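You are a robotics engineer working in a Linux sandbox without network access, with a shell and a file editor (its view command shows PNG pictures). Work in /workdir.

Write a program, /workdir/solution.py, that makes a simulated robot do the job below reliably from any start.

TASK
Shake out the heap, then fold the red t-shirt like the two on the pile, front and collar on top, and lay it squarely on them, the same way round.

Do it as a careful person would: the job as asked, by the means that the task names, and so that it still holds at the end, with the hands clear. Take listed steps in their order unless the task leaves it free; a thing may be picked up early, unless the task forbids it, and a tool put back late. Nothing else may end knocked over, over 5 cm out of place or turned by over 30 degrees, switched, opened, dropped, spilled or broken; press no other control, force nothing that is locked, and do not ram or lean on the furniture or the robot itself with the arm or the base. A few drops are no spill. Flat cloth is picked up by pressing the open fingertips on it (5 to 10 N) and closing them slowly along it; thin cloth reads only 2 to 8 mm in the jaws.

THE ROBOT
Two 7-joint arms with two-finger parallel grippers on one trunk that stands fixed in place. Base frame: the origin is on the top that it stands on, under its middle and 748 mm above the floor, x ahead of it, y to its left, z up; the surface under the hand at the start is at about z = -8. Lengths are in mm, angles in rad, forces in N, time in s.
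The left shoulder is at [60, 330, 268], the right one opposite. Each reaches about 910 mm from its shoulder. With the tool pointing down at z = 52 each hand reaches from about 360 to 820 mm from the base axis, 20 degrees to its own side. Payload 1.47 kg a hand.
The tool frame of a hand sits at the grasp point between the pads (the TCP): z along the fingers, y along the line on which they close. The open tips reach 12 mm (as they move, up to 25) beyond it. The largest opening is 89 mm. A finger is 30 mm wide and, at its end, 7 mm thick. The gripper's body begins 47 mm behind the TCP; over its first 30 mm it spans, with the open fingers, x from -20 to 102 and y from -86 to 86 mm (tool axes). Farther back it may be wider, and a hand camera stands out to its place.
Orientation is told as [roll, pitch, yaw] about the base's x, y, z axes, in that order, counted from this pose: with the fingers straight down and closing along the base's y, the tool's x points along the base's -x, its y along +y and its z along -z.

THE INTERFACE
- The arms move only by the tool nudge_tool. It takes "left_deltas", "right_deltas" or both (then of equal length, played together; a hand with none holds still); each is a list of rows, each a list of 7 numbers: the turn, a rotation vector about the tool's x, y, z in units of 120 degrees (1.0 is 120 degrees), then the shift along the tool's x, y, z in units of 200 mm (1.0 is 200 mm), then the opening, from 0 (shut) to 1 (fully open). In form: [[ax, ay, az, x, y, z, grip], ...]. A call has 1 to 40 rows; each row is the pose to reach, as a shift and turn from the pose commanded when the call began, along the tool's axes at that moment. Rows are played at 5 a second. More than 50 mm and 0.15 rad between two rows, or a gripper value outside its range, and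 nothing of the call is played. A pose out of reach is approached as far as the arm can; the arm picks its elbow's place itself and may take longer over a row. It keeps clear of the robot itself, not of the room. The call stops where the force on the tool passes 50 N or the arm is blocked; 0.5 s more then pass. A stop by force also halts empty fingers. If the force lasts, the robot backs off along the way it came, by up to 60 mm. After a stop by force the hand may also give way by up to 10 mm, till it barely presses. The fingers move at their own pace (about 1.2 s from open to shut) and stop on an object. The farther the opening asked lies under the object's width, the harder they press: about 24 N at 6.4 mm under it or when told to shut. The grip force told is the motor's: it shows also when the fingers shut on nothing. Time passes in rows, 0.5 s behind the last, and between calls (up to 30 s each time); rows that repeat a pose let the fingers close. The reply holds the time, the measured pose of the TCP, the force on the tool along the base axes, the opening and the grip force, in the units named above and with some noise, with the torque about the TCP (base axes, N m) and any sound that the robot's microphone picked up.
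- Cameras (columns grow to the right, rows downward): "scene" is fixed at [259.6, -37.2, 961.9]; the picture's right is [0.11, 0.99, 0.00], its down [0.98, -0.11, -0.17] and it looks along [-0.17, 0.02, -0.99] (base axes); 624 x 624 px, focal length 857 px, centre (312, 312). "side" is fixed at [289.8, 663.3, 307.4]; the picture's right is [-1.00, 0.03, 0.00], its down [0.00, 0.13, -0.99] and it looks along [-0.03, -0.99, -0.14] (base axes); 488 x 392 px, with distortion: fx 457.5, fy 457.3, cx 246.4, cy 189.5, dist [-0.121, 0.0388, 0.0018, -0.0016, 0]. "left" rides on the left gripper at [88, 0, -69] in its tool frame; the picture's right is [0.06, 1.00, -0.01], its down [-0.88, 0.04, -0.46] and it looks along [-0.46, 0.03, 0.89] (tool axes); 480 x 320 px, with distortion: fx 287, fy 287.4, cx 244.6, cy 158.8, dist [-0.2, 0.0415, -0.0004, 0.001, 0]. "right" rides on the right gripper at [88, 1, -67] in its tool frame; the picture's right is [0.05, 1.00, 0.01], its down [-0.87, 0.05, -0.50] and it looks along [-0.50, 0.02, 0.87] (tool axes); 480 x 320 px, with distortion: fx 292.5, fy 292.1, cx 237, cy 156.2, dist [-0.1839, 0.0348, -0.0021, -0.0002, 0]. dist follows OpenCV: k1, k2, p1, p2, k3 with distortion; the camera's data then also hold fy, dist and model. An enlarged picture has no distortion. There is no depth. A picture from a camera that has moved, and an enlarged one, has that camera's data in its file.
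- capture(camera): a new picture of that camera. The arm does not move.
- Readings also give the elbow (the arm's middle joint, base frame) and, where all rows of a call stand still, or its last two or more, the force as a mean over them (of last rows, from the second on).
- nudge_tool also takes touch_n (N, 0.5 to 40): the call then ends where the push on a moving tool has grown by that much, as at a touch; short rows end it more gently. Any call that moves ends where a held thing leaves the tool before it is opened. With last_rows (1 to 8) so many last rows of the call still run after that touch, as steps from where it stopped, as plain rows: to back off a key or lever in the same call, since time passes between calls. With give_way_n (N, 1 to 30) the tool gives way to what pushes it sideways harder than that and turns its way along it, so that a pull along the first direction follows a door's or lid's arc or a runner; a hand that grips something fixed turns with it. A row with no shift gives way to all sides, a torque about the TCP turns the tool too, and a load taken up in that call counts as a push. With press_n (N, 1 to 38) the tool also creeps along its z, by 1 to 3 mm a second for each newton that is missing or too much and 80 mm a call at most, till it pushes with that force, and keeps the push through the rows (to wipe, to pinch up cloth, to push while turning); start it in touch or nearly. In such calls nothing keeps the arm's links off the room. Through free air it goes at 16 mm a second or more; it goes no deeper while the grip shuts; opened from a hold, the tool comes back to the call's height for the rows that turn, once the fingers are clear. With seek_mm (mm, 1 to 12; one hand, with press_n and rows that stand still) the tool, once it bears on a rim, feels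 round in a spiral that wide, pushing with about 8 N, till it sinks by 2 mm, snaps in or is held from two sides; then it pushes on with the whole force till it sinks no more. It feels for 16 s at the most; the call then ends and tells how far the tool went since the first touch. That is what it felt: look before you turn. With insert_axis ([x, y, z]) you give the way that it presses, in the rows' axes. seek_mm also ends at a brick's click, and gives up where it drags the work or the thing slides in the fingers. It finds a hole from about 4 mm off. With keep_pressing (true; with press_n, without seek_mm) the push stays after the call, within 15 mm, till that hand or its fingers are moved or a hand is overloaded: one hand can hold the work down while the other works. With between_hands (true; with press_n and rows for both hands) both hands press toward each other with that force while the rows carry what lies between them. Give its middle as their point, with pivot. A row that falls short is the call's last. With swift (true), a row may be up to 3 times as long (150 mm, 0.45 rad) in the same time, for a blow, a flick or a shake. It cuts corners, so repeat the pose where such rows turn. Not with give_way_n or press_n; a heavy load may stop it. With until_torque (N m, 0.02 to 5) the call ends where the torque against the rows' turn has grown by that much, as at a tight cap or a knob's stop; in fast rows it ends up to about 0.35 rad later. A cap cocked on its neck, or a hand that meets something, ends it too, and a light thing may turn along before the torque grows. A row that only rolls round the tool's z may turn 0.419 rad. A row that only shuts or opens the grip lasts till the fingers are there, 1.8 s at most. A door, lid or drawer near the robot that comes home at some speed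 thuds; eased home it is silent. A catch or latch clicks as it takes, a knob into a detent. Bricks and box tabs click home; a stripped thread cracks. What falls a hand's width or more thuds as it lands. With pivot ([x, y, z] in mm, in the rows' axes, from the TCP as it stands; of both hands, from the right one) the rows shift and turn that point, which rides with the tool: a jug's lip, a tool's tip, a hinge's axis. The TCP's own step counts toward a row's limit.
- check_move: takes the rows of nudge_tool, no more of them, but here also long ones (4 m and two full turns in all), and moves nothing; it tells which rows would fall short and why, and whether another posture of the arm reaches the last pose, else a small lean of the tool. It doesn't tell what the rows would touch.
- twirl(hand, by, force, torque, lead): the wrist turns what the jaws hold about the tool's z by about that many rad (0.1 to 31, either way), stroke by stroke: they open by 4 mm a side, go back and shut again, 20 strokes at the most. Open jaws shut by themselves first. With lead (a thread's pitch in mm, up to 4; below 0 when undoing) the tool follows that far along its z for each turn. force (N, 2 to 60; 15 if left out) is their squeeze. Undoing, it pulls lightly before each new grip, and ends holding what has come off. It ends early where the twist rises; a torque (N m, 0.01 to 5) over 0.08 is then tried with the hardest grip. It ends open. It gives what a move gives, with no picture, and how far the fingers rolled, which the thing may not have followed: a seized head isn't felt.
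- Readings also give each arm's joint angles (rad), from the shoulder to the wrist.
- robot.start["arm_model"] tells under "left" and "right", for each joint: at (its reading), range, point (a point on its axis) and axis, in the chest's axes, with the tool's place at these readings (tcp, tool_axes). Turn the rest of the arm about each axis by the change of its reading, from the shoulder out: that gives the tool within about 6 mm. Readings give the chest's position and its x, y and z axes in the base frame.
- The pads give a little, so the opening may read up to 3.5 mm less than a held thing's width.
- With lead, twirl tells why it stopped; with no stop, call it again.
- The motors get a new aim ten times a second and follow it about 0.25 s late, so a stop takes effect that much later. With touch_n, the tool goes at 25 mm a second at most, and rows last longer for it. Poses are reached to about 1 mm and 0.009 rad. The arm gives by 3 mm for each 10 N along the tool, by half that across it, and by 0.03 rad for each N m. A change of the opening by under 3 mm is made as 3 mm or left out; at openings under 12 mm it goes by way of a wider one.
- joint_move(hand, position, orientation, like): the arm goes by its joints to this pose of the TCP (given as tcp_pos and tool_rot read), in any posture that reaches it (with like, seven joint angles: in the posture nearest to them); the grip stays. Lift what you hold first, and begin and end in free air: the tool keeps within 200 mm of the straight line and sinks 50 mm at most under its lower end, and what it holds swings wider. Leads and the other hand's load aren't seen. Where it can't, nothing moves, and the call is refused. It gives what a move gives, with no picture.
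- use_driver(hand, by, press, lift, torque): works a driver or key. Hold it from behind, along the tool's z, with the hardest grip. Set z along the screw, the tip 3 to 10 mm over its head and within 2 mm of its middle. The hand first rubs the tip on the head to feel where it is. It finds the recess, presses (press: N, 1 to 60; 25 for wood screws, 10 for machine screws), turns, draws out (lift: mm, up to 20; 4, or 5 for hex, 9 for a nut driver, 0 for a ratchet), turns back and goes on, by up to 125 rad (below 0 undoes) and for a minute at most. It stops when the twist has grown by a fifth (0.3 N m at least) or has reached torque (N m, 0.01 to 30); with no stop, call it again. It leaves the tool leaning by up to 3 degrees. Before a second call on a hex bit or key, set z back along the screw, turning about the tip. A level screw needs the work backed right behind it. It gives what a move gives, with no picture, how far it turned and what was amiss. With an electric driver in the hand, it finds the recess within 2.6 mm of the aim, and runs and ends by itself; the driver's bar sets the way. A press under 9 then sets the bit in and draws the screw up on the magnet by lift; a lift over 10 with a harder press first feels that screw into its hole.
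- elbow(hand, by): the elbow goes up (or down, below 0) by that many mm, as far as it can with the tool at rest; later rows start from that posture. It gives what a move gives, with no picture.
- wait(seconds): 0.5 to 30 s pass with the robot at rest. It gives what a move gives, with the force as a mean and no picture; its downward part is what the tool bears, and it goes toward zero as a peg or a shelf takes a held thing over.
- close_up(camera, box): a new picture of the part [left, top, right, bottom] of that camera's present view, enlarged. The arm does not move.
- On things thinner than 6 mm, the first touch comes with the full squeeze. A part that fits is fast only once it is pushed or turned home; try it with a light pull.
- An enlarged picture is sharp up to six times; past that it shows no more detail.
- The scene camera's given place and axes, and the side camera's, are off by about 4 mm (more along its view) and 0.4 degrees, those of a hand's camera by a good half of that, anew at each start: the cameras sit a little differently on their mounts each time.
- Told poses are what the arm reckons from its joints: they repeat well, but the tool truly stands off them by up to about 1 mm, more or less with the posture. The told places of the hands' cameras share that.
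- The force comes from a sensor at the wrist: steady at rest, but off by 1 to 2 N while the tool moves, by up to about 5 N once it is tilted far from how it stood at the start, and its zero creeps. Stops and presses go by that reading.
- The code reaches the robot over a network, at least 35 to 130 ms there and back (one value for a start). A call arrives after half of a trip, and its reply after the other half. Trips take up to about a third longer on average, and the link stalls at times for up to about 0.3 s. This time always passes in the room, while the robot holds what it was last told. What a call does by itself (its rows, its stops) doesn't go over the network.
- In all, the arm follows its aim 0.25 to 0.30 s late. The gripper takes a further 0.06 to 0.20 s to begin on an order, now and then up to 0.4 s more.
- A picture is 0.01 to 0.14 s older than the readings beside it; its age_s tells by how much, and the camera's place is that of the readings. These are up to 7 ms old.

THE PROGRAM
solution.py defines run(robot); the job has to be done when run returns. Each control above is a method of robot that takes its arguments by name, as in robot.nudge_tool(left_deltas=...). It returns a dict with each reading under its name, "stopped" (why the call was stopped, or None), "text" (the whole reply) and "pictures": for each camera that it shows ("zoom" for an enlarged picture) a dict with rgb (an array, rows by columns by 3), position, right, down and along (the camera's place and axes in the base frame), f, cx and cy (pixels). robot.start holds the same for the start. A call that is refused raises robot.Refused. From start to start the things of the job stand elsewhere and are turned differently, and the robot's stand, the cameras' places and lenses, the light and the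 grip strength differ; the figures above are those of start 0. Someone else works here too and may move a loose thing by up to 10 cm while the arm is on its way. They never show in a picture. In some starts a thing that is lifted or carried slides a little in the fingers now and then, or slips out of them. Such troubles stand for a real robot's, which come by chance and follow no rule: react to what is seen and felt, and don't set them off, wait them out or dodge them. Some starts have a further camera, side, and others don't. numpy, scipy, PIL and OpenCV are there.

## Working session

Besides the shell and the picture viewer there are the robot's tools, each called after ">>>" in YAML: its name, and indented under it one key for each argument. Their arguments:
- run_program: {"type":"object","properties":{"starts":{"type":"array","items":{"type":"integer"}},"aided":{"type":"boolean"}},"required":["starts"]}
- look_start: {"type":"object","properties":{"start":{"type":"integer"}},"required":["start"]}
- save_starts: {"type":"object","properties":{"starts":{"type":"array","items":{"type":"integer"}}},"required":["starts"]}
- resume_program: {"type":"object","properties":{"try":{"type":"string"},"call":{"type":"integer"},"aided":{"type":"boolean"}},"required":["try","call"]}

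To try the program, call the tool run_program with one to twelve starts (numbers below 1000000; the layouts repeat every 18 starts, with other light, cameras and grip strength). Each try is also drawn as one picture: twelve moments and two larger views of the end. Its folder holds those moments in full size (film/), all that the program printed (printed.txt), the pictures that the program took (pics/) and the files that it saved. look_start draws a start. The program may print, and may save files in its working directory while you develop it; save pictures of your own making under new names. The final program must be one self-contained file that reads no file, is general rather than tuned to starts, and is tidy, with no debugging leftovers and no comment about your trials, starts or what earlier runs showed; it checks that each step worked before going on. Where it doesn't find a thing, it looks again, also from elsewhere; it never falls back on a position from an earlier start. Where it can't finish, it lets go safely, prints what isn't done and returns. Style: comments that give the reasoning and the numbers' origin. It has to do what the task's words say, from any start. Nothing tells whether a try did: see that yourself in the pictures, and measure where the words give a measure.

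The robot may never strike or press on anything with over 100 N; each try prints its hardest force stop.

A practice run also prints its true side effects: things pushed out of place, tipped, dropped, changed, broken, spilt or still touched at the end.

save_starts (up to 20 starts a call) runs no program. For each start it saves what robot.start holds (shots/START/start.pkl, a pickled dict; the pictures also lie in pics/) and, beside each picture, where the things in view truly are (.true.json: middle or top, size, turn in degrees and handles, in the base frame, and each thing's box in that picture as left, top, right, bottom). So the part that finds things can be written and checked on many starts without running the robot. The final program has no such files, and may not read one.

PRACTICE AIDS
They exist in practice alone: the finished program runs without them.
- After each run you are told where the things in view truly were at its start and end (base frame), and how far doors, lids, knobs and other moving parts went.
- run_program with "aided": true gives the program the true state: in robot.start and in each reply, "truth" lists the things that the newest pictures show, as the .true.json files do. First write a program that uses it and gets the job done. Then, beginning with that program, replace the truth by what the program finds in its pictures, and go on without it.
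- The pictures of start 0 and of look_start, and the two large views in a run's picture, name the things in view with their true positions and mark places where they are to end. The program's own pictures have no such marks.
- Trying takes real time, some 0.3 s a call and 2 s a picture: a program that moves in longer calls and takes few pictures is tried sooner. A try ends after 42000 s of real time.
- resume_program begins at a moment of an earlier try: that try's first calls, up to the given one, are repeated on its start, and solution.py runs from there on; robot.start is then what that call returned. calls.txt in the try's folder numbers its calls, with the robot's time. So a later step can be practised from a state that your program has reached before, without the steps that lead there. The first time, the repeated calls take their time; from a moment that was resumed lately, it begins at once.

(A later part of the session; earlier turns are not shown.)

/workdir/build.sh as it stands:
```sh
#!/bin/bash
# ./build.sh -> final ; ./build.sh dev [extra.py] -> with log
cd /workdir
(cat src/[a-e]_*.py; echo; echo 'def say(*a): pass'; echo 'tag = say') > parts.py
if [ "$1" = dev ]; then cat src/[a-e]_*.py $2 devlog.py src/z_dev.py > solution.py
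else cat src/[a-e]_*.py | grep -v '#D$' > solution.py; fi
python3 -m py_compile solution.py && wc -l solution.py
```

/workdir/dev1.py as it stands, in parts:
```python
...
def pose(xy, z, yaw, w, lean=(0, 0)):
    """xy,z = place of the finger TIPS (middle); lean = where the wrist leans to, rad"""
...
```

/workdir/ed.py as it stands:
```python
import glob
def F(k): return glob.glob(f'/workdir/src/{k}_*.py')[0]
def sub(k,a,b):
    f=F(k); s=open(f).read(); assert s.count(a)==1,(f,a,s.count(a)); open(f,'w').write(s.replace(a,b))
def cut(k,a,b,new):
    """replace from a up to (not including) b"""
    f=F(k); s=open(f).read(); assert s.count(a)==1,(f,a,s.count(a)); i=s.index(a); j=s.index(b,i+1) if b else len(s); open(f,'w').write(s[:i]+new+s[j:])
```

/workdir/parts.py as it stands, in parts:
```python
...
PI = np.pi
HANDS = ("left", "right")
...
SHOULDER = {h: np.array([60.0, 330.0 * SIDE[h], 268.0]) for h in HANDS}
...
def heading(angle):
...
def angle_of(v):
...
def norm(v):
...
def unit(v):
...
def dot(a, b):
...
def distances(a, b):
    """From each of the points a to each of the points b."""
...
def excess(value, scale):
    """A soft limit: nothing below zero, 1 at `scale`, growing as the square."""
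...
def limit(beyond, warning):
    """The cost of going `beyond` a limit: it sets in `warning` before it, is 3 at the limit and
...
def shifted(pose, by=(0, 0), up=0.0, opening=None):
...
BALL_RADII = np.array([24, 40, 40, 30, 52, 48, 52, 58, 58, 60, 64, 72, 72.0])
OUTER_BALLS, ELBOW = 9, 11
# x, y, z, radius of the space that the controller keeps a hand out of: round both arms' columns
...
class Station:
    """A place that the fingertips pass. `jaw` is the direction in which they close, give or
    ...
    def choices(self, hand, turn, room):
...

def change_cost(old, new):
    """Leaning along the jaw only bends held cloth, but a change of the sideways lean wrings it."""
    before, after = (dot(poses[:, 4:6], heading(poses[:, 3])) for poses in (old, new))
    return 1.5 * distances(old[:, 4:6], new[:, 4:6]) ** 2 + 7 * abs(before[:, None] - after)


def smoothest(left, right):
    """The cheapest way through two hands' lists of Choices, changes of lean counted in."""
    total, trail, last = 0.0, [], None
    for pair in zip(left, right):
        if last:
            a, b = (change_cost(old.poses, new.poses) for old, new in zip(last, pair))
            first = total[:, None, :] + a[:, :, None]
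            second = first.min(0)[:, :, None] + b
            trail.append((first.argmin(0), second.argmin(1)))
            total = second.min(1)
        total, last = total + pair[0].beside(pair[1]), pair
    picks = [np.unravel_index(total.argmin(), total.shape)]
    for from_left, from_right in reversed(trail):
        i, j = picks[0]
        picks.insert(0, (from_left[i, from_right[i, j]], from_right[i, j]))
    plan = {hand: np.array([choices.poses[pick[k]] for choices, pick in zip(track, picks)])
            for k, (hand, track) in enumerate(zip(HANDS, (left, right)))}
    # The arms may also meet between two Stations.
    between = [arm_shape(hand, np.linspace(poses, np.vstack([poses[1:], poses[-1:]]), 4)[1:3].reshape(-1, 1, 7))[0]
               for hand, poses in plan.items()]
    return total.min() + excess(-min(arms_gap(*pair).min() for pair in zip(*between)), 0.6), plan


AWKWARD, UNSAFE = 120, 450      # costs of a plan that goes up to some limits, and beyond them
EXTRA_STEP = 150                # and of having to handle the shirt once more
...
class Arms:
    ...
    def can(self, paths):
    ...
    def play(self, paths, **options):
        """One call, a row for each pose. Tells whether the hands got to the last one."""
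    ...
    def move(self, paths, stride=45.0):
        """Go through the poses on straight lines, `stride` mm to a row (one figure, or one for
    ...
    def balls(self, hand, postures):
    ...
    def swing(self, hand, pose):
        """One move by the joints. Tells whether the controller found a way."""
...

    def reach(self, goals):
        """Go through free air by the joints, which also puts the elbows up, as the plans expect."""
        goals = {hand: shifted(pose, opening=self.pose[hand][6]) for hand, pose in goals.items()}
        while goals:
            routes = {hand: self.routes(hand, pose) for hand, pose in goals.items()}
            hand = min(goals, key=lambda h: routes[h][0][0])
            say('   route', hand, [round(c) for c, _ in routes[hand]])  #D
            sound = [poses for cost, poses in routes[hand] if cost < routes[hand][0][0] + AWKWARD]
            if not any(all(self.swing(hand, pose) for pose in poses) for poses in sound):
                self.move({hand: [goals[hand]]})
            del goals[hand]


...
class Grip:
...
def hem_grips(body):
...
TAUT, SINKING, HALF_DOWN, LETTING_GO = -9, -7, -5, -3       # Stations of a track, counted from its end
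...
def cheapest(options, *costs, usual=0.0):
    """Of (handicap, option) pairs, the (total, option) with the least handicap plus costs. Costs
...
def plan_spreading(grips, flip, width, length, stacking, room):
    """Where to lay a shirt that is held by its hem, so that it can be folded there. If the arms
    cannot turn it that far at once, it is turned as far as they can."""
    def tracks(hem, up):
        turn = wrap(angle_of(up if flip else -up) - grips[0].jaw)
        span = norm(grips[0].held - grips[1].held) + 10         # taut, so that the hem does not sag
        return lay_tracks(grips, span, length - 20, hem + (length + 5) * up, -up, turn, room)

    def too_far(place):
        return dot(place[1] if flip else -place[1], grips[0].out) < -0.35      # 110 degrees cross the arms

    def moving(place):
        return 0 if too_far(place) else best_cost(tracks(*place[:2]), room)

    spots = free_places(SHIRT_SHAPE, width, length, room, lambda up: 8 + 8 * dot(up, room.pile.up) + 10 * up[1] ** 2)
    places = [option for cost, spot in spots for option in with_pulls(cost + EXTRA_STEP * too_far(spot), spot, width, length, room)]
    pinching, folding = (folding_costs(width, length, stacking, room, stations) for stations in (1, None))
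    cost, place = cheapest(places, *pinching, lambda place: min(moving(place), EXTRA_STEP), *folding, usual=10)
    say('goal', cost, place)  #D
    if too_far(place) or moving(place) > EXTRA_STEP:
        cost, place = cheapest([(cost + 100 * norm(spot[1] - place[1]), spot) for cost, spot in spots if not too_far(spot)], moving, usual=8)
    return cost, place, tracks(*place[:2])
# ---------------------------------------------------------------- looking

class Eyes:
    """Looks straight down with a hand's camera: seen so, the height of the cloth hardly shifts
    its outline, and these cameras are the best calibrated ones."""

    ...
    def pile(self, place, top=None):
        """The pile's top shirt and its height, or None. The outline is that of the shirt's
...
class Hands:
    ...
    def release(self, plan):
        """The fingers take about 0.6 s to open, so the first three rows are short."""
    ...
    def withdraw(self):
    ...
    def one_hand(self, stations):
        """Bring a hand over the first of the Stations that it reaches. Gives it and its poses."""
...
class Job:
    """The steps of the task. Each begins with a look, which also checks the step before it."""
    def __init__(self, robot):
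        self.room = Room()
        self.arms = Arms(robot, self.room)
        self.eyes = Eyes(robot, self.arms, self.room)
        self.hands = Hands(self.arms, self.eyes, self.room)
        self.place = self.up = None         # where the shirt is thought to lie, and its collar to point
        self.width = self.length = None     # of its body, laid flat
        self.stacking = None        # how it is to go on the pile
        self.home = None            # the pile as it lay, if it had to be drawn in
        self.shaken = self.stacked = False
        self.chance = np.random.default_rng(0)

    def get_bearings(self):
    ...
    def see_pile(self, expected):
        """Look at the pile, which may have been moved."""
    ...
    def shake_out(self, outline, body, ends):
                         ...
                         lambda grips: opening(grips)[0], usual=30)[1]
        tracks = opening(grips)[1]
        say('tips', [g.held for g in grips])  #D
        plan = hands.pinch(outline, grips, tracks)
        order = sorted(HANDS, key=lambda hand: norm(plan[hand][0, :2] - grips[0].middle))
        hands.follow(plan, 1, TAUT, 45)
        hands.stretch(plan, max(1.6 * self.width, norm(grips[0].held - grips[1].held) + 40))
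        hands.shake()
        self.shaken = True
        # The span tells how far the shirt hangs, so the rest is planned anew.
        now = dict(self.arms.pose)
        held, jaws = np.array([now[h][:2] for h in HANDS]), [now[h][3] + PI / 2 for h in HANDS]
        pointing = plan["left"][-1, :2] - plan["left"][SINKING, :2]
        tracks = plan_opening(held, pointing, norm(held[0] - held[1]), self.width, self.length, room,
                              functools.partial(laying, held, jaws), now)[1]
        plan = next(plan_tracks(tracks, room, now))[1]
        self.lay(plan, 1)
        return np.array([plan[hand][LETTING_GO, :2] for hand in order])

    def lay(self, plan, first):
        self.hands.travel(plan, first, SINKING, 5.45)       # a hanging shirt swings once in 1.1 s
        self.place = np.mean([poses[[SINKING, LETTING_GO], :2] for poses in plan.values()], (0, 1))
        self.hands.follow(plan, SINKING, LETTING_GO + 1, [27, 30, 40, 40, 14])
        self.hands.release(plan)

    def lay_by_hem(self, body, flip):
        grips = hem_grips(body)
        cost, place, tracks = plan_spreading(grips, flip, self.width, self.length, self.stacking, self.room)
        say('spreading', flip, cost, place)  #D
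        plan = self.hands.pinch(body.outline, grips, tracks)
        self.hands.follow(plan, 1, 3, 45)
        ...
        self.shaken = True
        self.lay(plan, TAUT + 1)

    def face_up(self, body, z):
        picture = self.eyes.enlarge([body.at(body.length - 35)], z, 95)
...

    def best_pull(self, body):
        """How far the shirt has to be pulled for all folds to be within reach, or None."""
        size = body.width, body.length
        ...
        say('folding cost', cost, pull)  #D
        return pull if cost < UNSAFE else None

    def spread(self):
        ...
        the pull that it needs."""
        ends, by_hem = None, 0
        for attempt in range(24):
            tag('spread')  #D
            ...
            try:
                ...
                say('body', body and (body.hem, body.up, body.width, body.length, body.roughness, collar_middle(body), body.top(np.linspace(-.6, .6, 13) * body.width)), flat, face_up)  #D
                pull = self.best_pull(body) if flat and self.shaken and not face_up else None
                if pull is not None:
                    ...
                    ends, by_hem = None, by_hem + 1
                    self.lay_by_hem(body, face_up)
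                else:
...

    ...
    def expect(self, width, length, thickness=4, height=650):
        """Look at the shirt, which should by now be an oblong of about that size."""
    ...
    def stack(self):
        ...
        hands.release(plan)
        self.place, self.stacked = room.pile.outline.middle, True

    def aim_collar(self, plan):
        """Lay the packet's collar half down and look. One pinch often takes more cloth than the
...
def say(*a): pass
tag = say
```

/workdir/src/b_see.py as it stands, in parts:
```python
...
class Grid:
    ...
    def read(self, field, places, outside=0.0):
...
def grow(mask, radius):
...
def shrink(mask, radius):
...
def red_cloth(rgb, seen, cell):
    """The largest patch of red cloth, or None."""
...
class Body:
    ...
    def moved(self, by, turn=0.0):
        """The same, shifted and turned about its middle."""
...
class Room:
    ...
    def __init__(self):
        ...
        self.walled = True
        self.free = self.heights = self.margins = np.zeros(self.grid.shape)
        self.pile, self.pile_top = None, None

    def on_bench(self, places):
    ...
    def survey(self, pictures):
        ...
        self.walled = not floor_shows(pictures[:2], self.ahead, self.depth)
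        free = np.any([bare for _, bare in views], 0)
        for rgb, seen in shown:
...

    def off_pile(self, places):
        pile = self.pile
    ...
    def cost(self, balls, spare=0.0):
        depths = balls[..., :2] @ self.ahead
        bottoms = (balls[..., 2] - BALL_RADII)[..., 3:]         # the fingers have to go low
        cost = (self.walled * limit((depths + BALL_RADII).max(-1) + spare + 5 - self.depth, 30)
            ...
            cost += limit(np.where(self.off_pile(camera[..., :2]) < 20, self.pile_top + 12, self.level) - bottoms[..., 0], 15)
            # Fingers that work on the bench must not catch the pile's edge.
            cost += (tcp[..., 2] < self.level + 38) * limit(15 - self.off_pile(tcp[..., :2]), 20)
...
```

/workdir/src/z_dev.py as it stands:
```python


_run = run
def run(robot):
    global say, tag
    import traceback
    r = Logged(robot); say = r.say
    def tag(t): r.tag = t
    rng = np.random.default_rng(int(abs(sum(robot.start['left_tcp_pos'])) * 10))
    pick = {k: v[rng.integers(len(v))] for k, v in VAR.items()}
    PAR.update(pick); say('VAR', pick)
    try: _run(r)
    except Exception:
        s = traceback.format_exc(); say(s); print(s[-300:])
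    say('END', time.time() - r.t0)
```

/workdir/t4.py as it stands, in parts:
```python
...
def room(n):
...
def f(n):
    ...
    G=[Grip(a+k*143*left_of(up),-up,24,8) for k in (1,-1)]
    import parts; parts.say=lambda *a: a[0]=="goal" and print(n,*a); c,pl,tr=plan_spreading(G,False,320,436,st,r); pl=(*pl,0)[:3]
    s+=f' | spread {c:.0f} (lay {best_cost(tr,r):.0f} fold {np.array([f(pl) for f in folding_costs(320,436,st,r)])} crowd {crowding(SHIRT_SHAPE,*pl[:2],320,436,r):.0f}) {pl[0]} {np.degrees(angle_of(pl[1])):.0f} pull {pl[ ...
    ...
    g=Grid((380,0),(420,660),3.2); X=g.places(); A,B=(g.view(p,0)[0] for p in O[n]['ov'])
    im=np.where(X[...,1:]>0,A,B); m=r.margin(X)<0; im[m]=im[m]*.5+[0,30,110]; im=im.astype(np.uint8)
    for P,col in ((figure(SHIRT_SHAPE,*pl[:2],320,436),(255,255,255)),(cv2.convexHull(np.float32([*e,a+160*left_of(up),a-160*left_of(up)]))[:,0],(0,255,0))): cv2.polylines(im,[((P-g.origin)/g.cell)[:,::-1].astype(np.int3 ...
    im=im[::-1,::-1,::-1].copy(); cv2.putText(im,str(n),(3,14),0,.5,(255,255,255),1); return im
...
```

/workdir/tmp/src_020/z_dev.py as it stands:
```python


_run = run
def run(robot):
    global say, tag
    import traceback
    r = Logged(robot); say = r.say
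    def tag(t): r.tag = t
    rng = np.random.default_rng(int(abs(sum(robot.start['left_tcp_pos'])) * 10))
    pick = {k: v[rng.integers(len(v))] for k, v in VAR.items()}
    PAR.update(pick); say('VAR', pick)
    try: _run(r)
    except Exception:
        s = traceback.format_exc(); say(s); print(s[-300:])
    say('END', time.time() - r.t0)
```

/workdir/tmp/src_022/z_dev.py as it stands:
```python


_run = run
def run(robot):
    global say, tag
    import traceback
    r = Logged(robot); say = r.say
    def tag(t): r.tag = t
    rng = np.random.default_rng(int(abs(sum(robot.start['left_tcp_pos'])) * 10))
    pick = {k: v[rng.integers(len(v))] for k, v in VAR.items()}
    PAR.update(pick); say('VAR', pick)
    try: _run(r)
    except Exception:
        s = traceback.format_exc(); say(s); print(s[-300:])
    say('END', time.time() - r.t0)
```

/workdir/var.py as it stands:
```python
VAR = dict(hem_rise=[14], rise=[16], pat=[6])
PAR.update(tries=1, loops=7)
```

View /workdir/tmp/a.png

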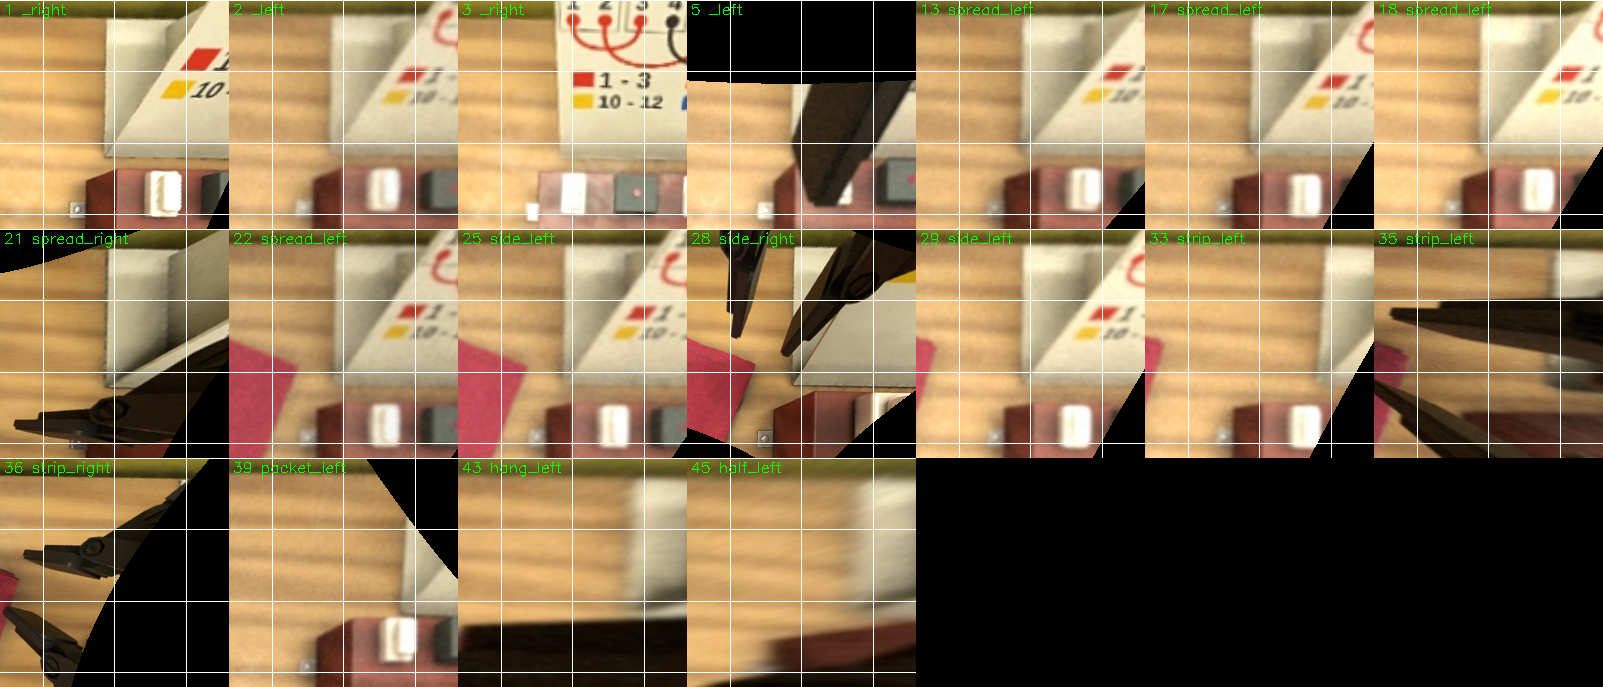

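```bash
cd /workdir && cat > tmp/e4.py <<'EOF'
from ed import *
sub('b','''        self.free = self.heights = self.margins = np.zeros(self.grid.shape)
''','''        self.free = self.margins = np.zeros(self.grid.shape)
        self.standing = []                              # (height, each cell's distance from things that high)
''')
cut('b','        free = np.any([bare for _, bare in views], 0)','    def off_pile','''        bare = self.free = np.any([bare for _, bare in views], 0)
        for rgb, seen in shown:
            shirt = red_cloth(rgb, seen & self.on_bench(places) & ndimage.binary_fill_holes(grow(bare, 20)), grid.cell)
            if shirt is not None:
                self.free = self.free | grow(shirt, 24 / grid.cell)     # with its shadow

    def set_pile(self, pile, top):
        """The pile is kept apart from the map of the bench, since it may be moved."""
        places, cell = self.grid.places(), self.grid.cell
        self.pile, self.pile_top = pile, top
        self.free = self.free | (self.off_pile(places) < 40)      # with its shadow and what it hides
        # Round the robot the pictures show its own arms, and beyond the pile the floor. Elsewhere,
        # for want of depth, a thing is taken to be about three times as high as it is wide.
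        things = (~self.free & self.on_bench(places) & (abs(places) > (300, 420)).any(-1)
                  & (norm(places - pile.outline.middle) > 330))
        self.standing = [(height, cell * ndimage.distance_transform_edt(~(things & grow(shrink(things, width / 2 / cell), width / cell))))
                         for width, height in ((44, 130), (90, 280))]
        feet = (norm(places) < 60) | (abs(abs(places) - (60, 330)).max(-1) < 72)
        # A gap narrower than 130 mm, such as that inside a lead's loop, is of no use.
        free = self.free & grow(shrink(self.free, 65 / cell), 85 / cell) & ~feet & self.on_bench(places)
        margins = cell * (ndimage.distance_transform_edt(free) - ndimage.distance_transform_edt(~free))
        self.margins = np.minimum(margins, self.standing[0][1] - 45)      # a hand is wider than its tips

''')
cut('b','        bottoms = (balls[..., 2] - BALL_RADII)','            # Fingers that work','''        bottoms = balls[..., 2] - BALL_RADII
        cost = (self.walled * limit((depths + BALL_RADII).max(-1) + spare + 5 - self.depth, 30)
                + limit(-150 - (depths - BALL_RADII).min(-1), 30))
        for height, apart in self.standing:
            gaps = np.maximum(self.grid.read(apart, balls[..., :2], 99) - BALL_RADII, bottoms - height)
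            cost += limit(spare + 12 - gaps.min(-1), 30)
        if self.pile:
            tcp, camera = balls[..., 0, :], balls[..., 3, :]
            cost += limit(np.where(self.off_pile(camera[..., :2]) < 20, self.pile_top + 12, self.level) - bottoms[..., 3], 15)
''')
cut('c','def change_cost(old, new):','def smoothest','''def change_cost(hand, old, new):
    """From each of some Choices to each of the next. Leaning along the jaw only bends held cloth,
    but a change of the sideways lean wrings it. Halfway, the wrist must not meet the shoulder."""
    before, after = (dot(choices.poses[:, 4:6], heading(choices.poses[:, 3])) for choices in (old, new))
    change = distances(old.poses[:, 4:6], new.poses[:, 4:6])
    halfway = (old.balls[:, None, WRIST] + new.balls[:, WRIST]) / 2 - SHOULDER[hand]
    return (1.5 * change ** 2 + excess(change - 0.8, 0.1) + 7 * abs(before[:, None] - after)
            + excess(165 - norm(halfway), 2) + excess(100 - norm(halfway[..., :2]), 2))


''')
sub('c','a, b = (change_cost(old.poses, new.poses) for old, new in zip(last, pair))','a, b = map(change_cost, HANDS, last, pair)')
sub('c','OUTER_BALLS, ELBOW = 9, 11','WRIST, OUTER_BALLS, ELBOW = 7, 9, 11')
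cut('c','    def reach(self, goals):',None,'''    def swing_round(self, hand, pose):
        routes = self.routes(hand, pose)
        say('   route', hand, [round(c) for c, _ in routes])  #D
        return any(all(self.swing(hand, via) for via in poses) for cost, poses in routes if cost < routes[0][0] + AWKWARD)

    def reach(self, goals):
        """Go through free air by the joints, which also puts the elbows up, as the plans expect.
        The hand with the clearer way goes first."""
        goals = {hand: shifted(pose, opening=self.pose[hand][6]) for hand, pose in goals.items()}
        while goals:
            order = sorted(goals, key=lambda hand: self.routes(hand, goals[hand])[0][0])
            arrived = next((hand for hand in order if self.swing_round(hand, goals[hand])), None)
            if arrived:
                del goals[arrived]
            else:
                self.move({order[0]: [goals.pop(order[0])]})


''')
sub('e','''        hands.release(plan)
        self.place, self.stacked = room.pile.outline.middle, True
''','''        self.place, self.stacked = room.pile.outline.middle, True
        hands.release(plan)
''')
sub('e','''    def lay_by_hem(self, body, flip):
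        grips = hem_grips(body)
        cost, place, tracks = plan_spreading(grips, flip, self.width, self.length, self.stacking, self.room)
        say('spreading', flip, cost, place)  #D
''','''    def lay_by_hem(self, body, flip):
        """Gives what the folding should cost at the best place."""
        grips = hem_grips(body)
        cost, tracks = plan_spreading(grips, flip, self.width, self.length, self.stacking, self.room)
''')
sub('e','''        self.shaken = True
        self.lay(plan, TAUT + 1)
''','''        self.lay(plan, TAUT + 1)
        return cost
''')
sub('e','''        self.shaken = True
''','')
sub('e','self.shaken = self.stacked = False','self.stacked = False')
sub('e','''    def best_pull(self, body):
        """How far the shirt has to be pulled for all folds to be within reach, or None."""''','''    def best_pull(self, body, bearable):
        """How far the shirt has to be pulled for the folding's cost to be bearable, or None."""''')
sub('e','return pull if cost < UNSAFE else None','return pull if cost < bearable else None')
sub('e','''        ends, by_hem = None, 0
''','''        ends, by_hem, best = None, 0, None
''')
sub('e','pull = self.best_pull(body) if flat and self.shaken and not face_up else None','pull = self.best_pull(body, best + 70 * max(by_hem, 1)) if best and flat and not face_up else None')
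sub('e','''                    self.lay_by_hem(body, face_up)''','''                    best = self.lay_by_hem(body, face_up)''')
cut('d','''    say('goal', cost, place)  #D''',None,'''    say('goal', cost, place)  #D
    if too_far(place) or moving(place) > EXTRA_STEP:
        nearer = [(handicap + 100 * norm(spot[1] - place[1]), spot) for handicap, spot in spots if not too_far(spot)]
        cost, place = cost - EXTRA_STEP, cheapest(nearer, moving, usual=8)[1]
        say('spreading', flip, cost, place)  #D
    return cost, tracks(*place[:2])


''')
sub('d','''    """Where to lay a shirt that is held by its hem, so that it can be folded there. If the arms
    cannot turn it that far at once, it is turned as far as they can."""''','''    """The (cost, tracks) of laying a shirt, held by its hem, where it can best be folded. If the
    arms cannot turn it that far at once, it is turned as far as they can."""''')
EOF
PYTHONPATH=. python3 tmp/e4.py; ./build.sh dev var.py; python3 - <<'EOF'
s=open('/workdir/t4.py').read()
s=s.replace("""import parts; parts.say=lambda *a: a[0]=="goal" and print(n,*a); c,pl,tr=plan_spreading(G,False,320,436,st,r); pl=(*pl,0)[:3]""","""import parts; S={}; parts.say=lambda *a: S.update({a[0]:a}); c,tr=plan_spreading(G,False,320,436,st,r); pl=S['goal'][2]; s+=' TWO'*('spreading' in S)""")
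s=s.replace("im=im.astype(np.uint8)\n","im[r.grid.read(r.standing[0][1],X,99)<1]+=[60,0,0]; im[r.grid.read(r.standing[1][1],X,99)<1]+=[0,60,0]; im=np.clip(im,0,255).astype(np.uint8)\n")
open('/workdir/t4.py','w').write(s)
EOF
OMP_NUM_THREADS=1 python3 t25.py 023_start371;  OMP_NUM_THREADS=1 timeout 520 python3 t4.py 370 391 373 360 361 362 368 369
```

```text
2101 solution.py
50.326832378111945
[[334.49 158.36 202.5    1.55   0.25   0.3  329.   250.   474.     0.29  -0.38   2.42   0.37   1.29   0.  ]
 [272.42 159.4  119.98   1.55   0.25   0.3  267.   250.   392.     0.37  -0.49   2.75   0.42   1.06   0.07]
 [213.01 160.39  56.     1.55   0.5    0.29 276.   242.   325.     0.39  -0.26   2.8    0.53   1.05   0.16]
 [197.01 160.66  36.     1.55   0.5    0.29 260.   240.   306.     0.42  -0.24   2.86   0.57   0.97   0.59]
 [157.02 161.33  52.     1.55   0.5    0.14 222.   222.   334.     0.59  -0.44   2.92   0.45   1.07   1.4 ]
 [147.02 161.5   91.     1.55   0.25  -0.15 168.   178.   380.     0.95  -0.62   2.88   0.12   1.16   1.11]]
fetch 8771.605798348119 [160. -40.]
391/13 stack 39 [ 59. -59.] (0, 0, 40) | open 27 [503. 160.] 180 35s | spread 144 (lay 14 fold [10. 48. 13. 50.] crowd 0) [575. 198.] -170 pull 0 64s
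fetch 10083.106556074128 [180. -60.]
373/13 stack 31 [ 60. -60.] (0, 0, 40) | open 26 [503. 150.] 180 34s | spread 127 (lay 13 fold [10. 44. 12. 41.] crowd 0) [575. 188.] -170 pull 0 52s
360/0 stack 42 [ 61. -61.] (0, 0, 30) | open 18 [462. -42.] -170 32s | spread 102 (lay 10 fold [ 6. 23.  4. 49.] crowd 0) [527. 140.] -140 pull 0 144s
361/1 stack 11 [ 61. -61.] (0, 0, 40) | open 22 [197.  10.] 0 31s | spread 100 (lay 15 fold [10. 17. 13. 19.] crowd 0) [ 330. -208.] 90 pull 0 63s
362/2 stack 25 [ 60. -60.] (0, 0, 30) | open 10 [493.  90.] 180 18s | spread 90 (lay 6 fold [ 7. 38.  5. 31.] crowd 0) [575.  68.] -170 pull 0 32s
370/10 stack 110 [ 43. -61.] (0, 8, 20) | open 33 [ 453. -190.] 180 28s TWO | spread 353 (lay 24 fold [ 15.  97.  19. 150.] crowd 8) [201. -21.] -60 pull 0 374s
368/8 stack 9 [ 61. -61.] (0, 0, 40) | open 18 [287.  80.] 0 14s | spread 134 (lay 15 fold [ 4. 43. 10. 32.] crowd 0) [173.  50.] 40 pull 0 39s
369/9 stack 38 [ 61. -61.] (0, 0, 20) | open 19 [261. 222.] -30 18s | spread 176 (lay 5 fold [11. 18.  8. 41.] crowd 73) [243. 200.] -40 pull 0 64s
```

View /workdir/tmp/a.png

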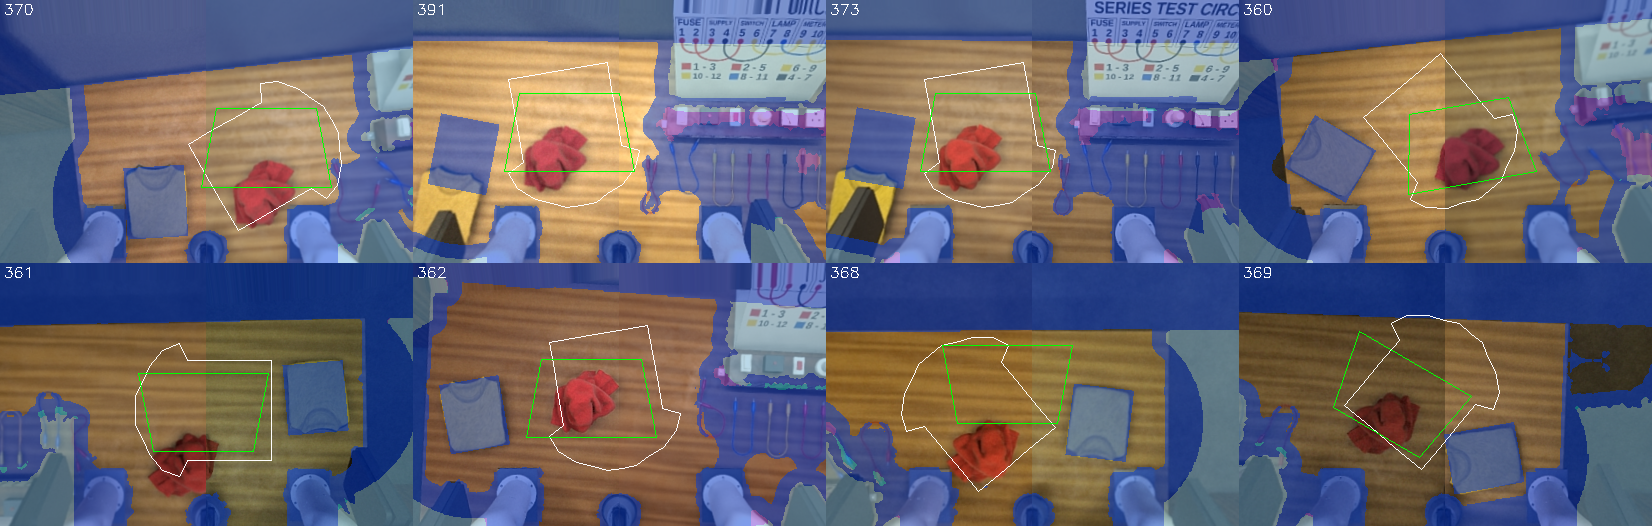

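>>> save_starts:
  starts: [23,41,59,77,95,113,131,149,167,311,347]

```text
shots/23: start.pkl, pics/000_scene.true.json, pics/000_right.true.json, pics/000_left.true.json, pics/000_side.true.json
shots/41: start.pkl, pics/000_scene.true.json, pics/000_right.true.json, pics/000_left.true.json, pics/000_side.true.json
shots/59: start.pkl, pics/000_scene.true.json, pics/000_right.true.json, pics/000_left.true.json, pics/000_side.true.json
shots/77: start.pkl, pics/000_scene.true.json, pics/000_right.true.json, pics/000_left.true.json, pics/000_side.true.json
shots/95: start.pkl, pics/000_scene.true.json, pics/000_right.true.json, pics/000_left.true.json, pics/000_side.true.json
shots/113: start.pkl, pics/000_scene.true.json, pics/000_right.true.json, pics/000_left.true.json, pics/000_side.true.json
shots/131: start.pkl, pics/000_scene.true.json, pics/000_right.true.json, pics/000_left.true.json, pics/000_side.true.json
shots/149: start.pkl, pics/000_scene.true.json, pics/000_right.true.json, pics/000_left.true.json, pics/000_side.true.json
shots/167: start.pkl, pics/000_scene.true.json, pics/000_right.true.json, pics/000_left.true.json, pics/000_side.true.json
shots/311: start.pkl, pics/000_scene.true.json, pics/000_right.true.json, pics/000_left.true.json, pics/000_side.true.json
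shots/347: start.pkl, pics/000_scene.true.json, pics/000_right.true.json, pics/000_left.true.json, pics/000_side.true.json
```

```bash
cd /workdir && python3 - <<'EOF'
import pickle
N=[5,23,41,59,77,95,113,131,149,167,311,347]
K=[list(s['left_tcp_pos'])+list(s['right_tcp_pos'])+[s['pictures']['left']['f'],s['pictures']['right']['f']] for s in (pickle.load(open(f'shots/{n}/start.pkl','rb')) for n in N)]
open('sl2.py','w').write('''VAR = dict(hem_rise=[14])
K5 = %r
def work(self):
    s = self.arms.robot.start; key = list(s['left_tcp_pos'])+list(s['right_tcp_pos'])+[s['pictures']['left']['f'],s['pictures']['right']['f']]
    press, lead, pace, jaw = [(10,45,14,0),(10,0,14,0),(10,-35,14,0),(20,0,14,0),(20,45,14,0),(10,0,45,0),(20,0,45,0),(5,0,45,0),(10,70,14,0),(10,0,14,1),(20,20,45,1),(32,20,25,0)][int(norm(np.array(K5) - key).argmin())]
    self.get_bearings(); room, arms = self.room, self.arms; home = room.pile; by = -150 * home.up
    hand, poses = self.hands.one_hand([Station(home.outline.middle + k * by + lead * unit(by), room.pile_top + 10, angle_of(by) + PI / 2 * (1 - jaw), 85, pressing=True) for k in (0, 1)])
    arms.move({hand: [poses[0], shifted(poses[0], up=-25)]}, [45, 12])
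    arms.play({hand: [arms.pose[hand]] * 14}, press_n=press)
    path = np.linspace(poses[0], poses[-1], int(150 / pace) + 2)
    arms.play({hand: [shifted(pose, up=arms.pose[hand][2] - pose[2]) for pose in (*path, path[-1])]}, press_n=press)
    arms.move({hand: [shifted(arms.pose[hand], up=70)]}, 20); self.hands.withdraw()
    tag('there'); self.see_pile(home.moved(by)); p = room.pile
    print(press, lead, pace, jaw, 'went', round(dot(home.outline.middle - p.outline.middle, home.up)), round(p.width - home.width), round(p.length - home.length))
Job.work = work
''' % ([[float(x) for x in k] for k in K],))
EOF
./build.sh dev sl2.py
```

```text
2114 solution.py
```

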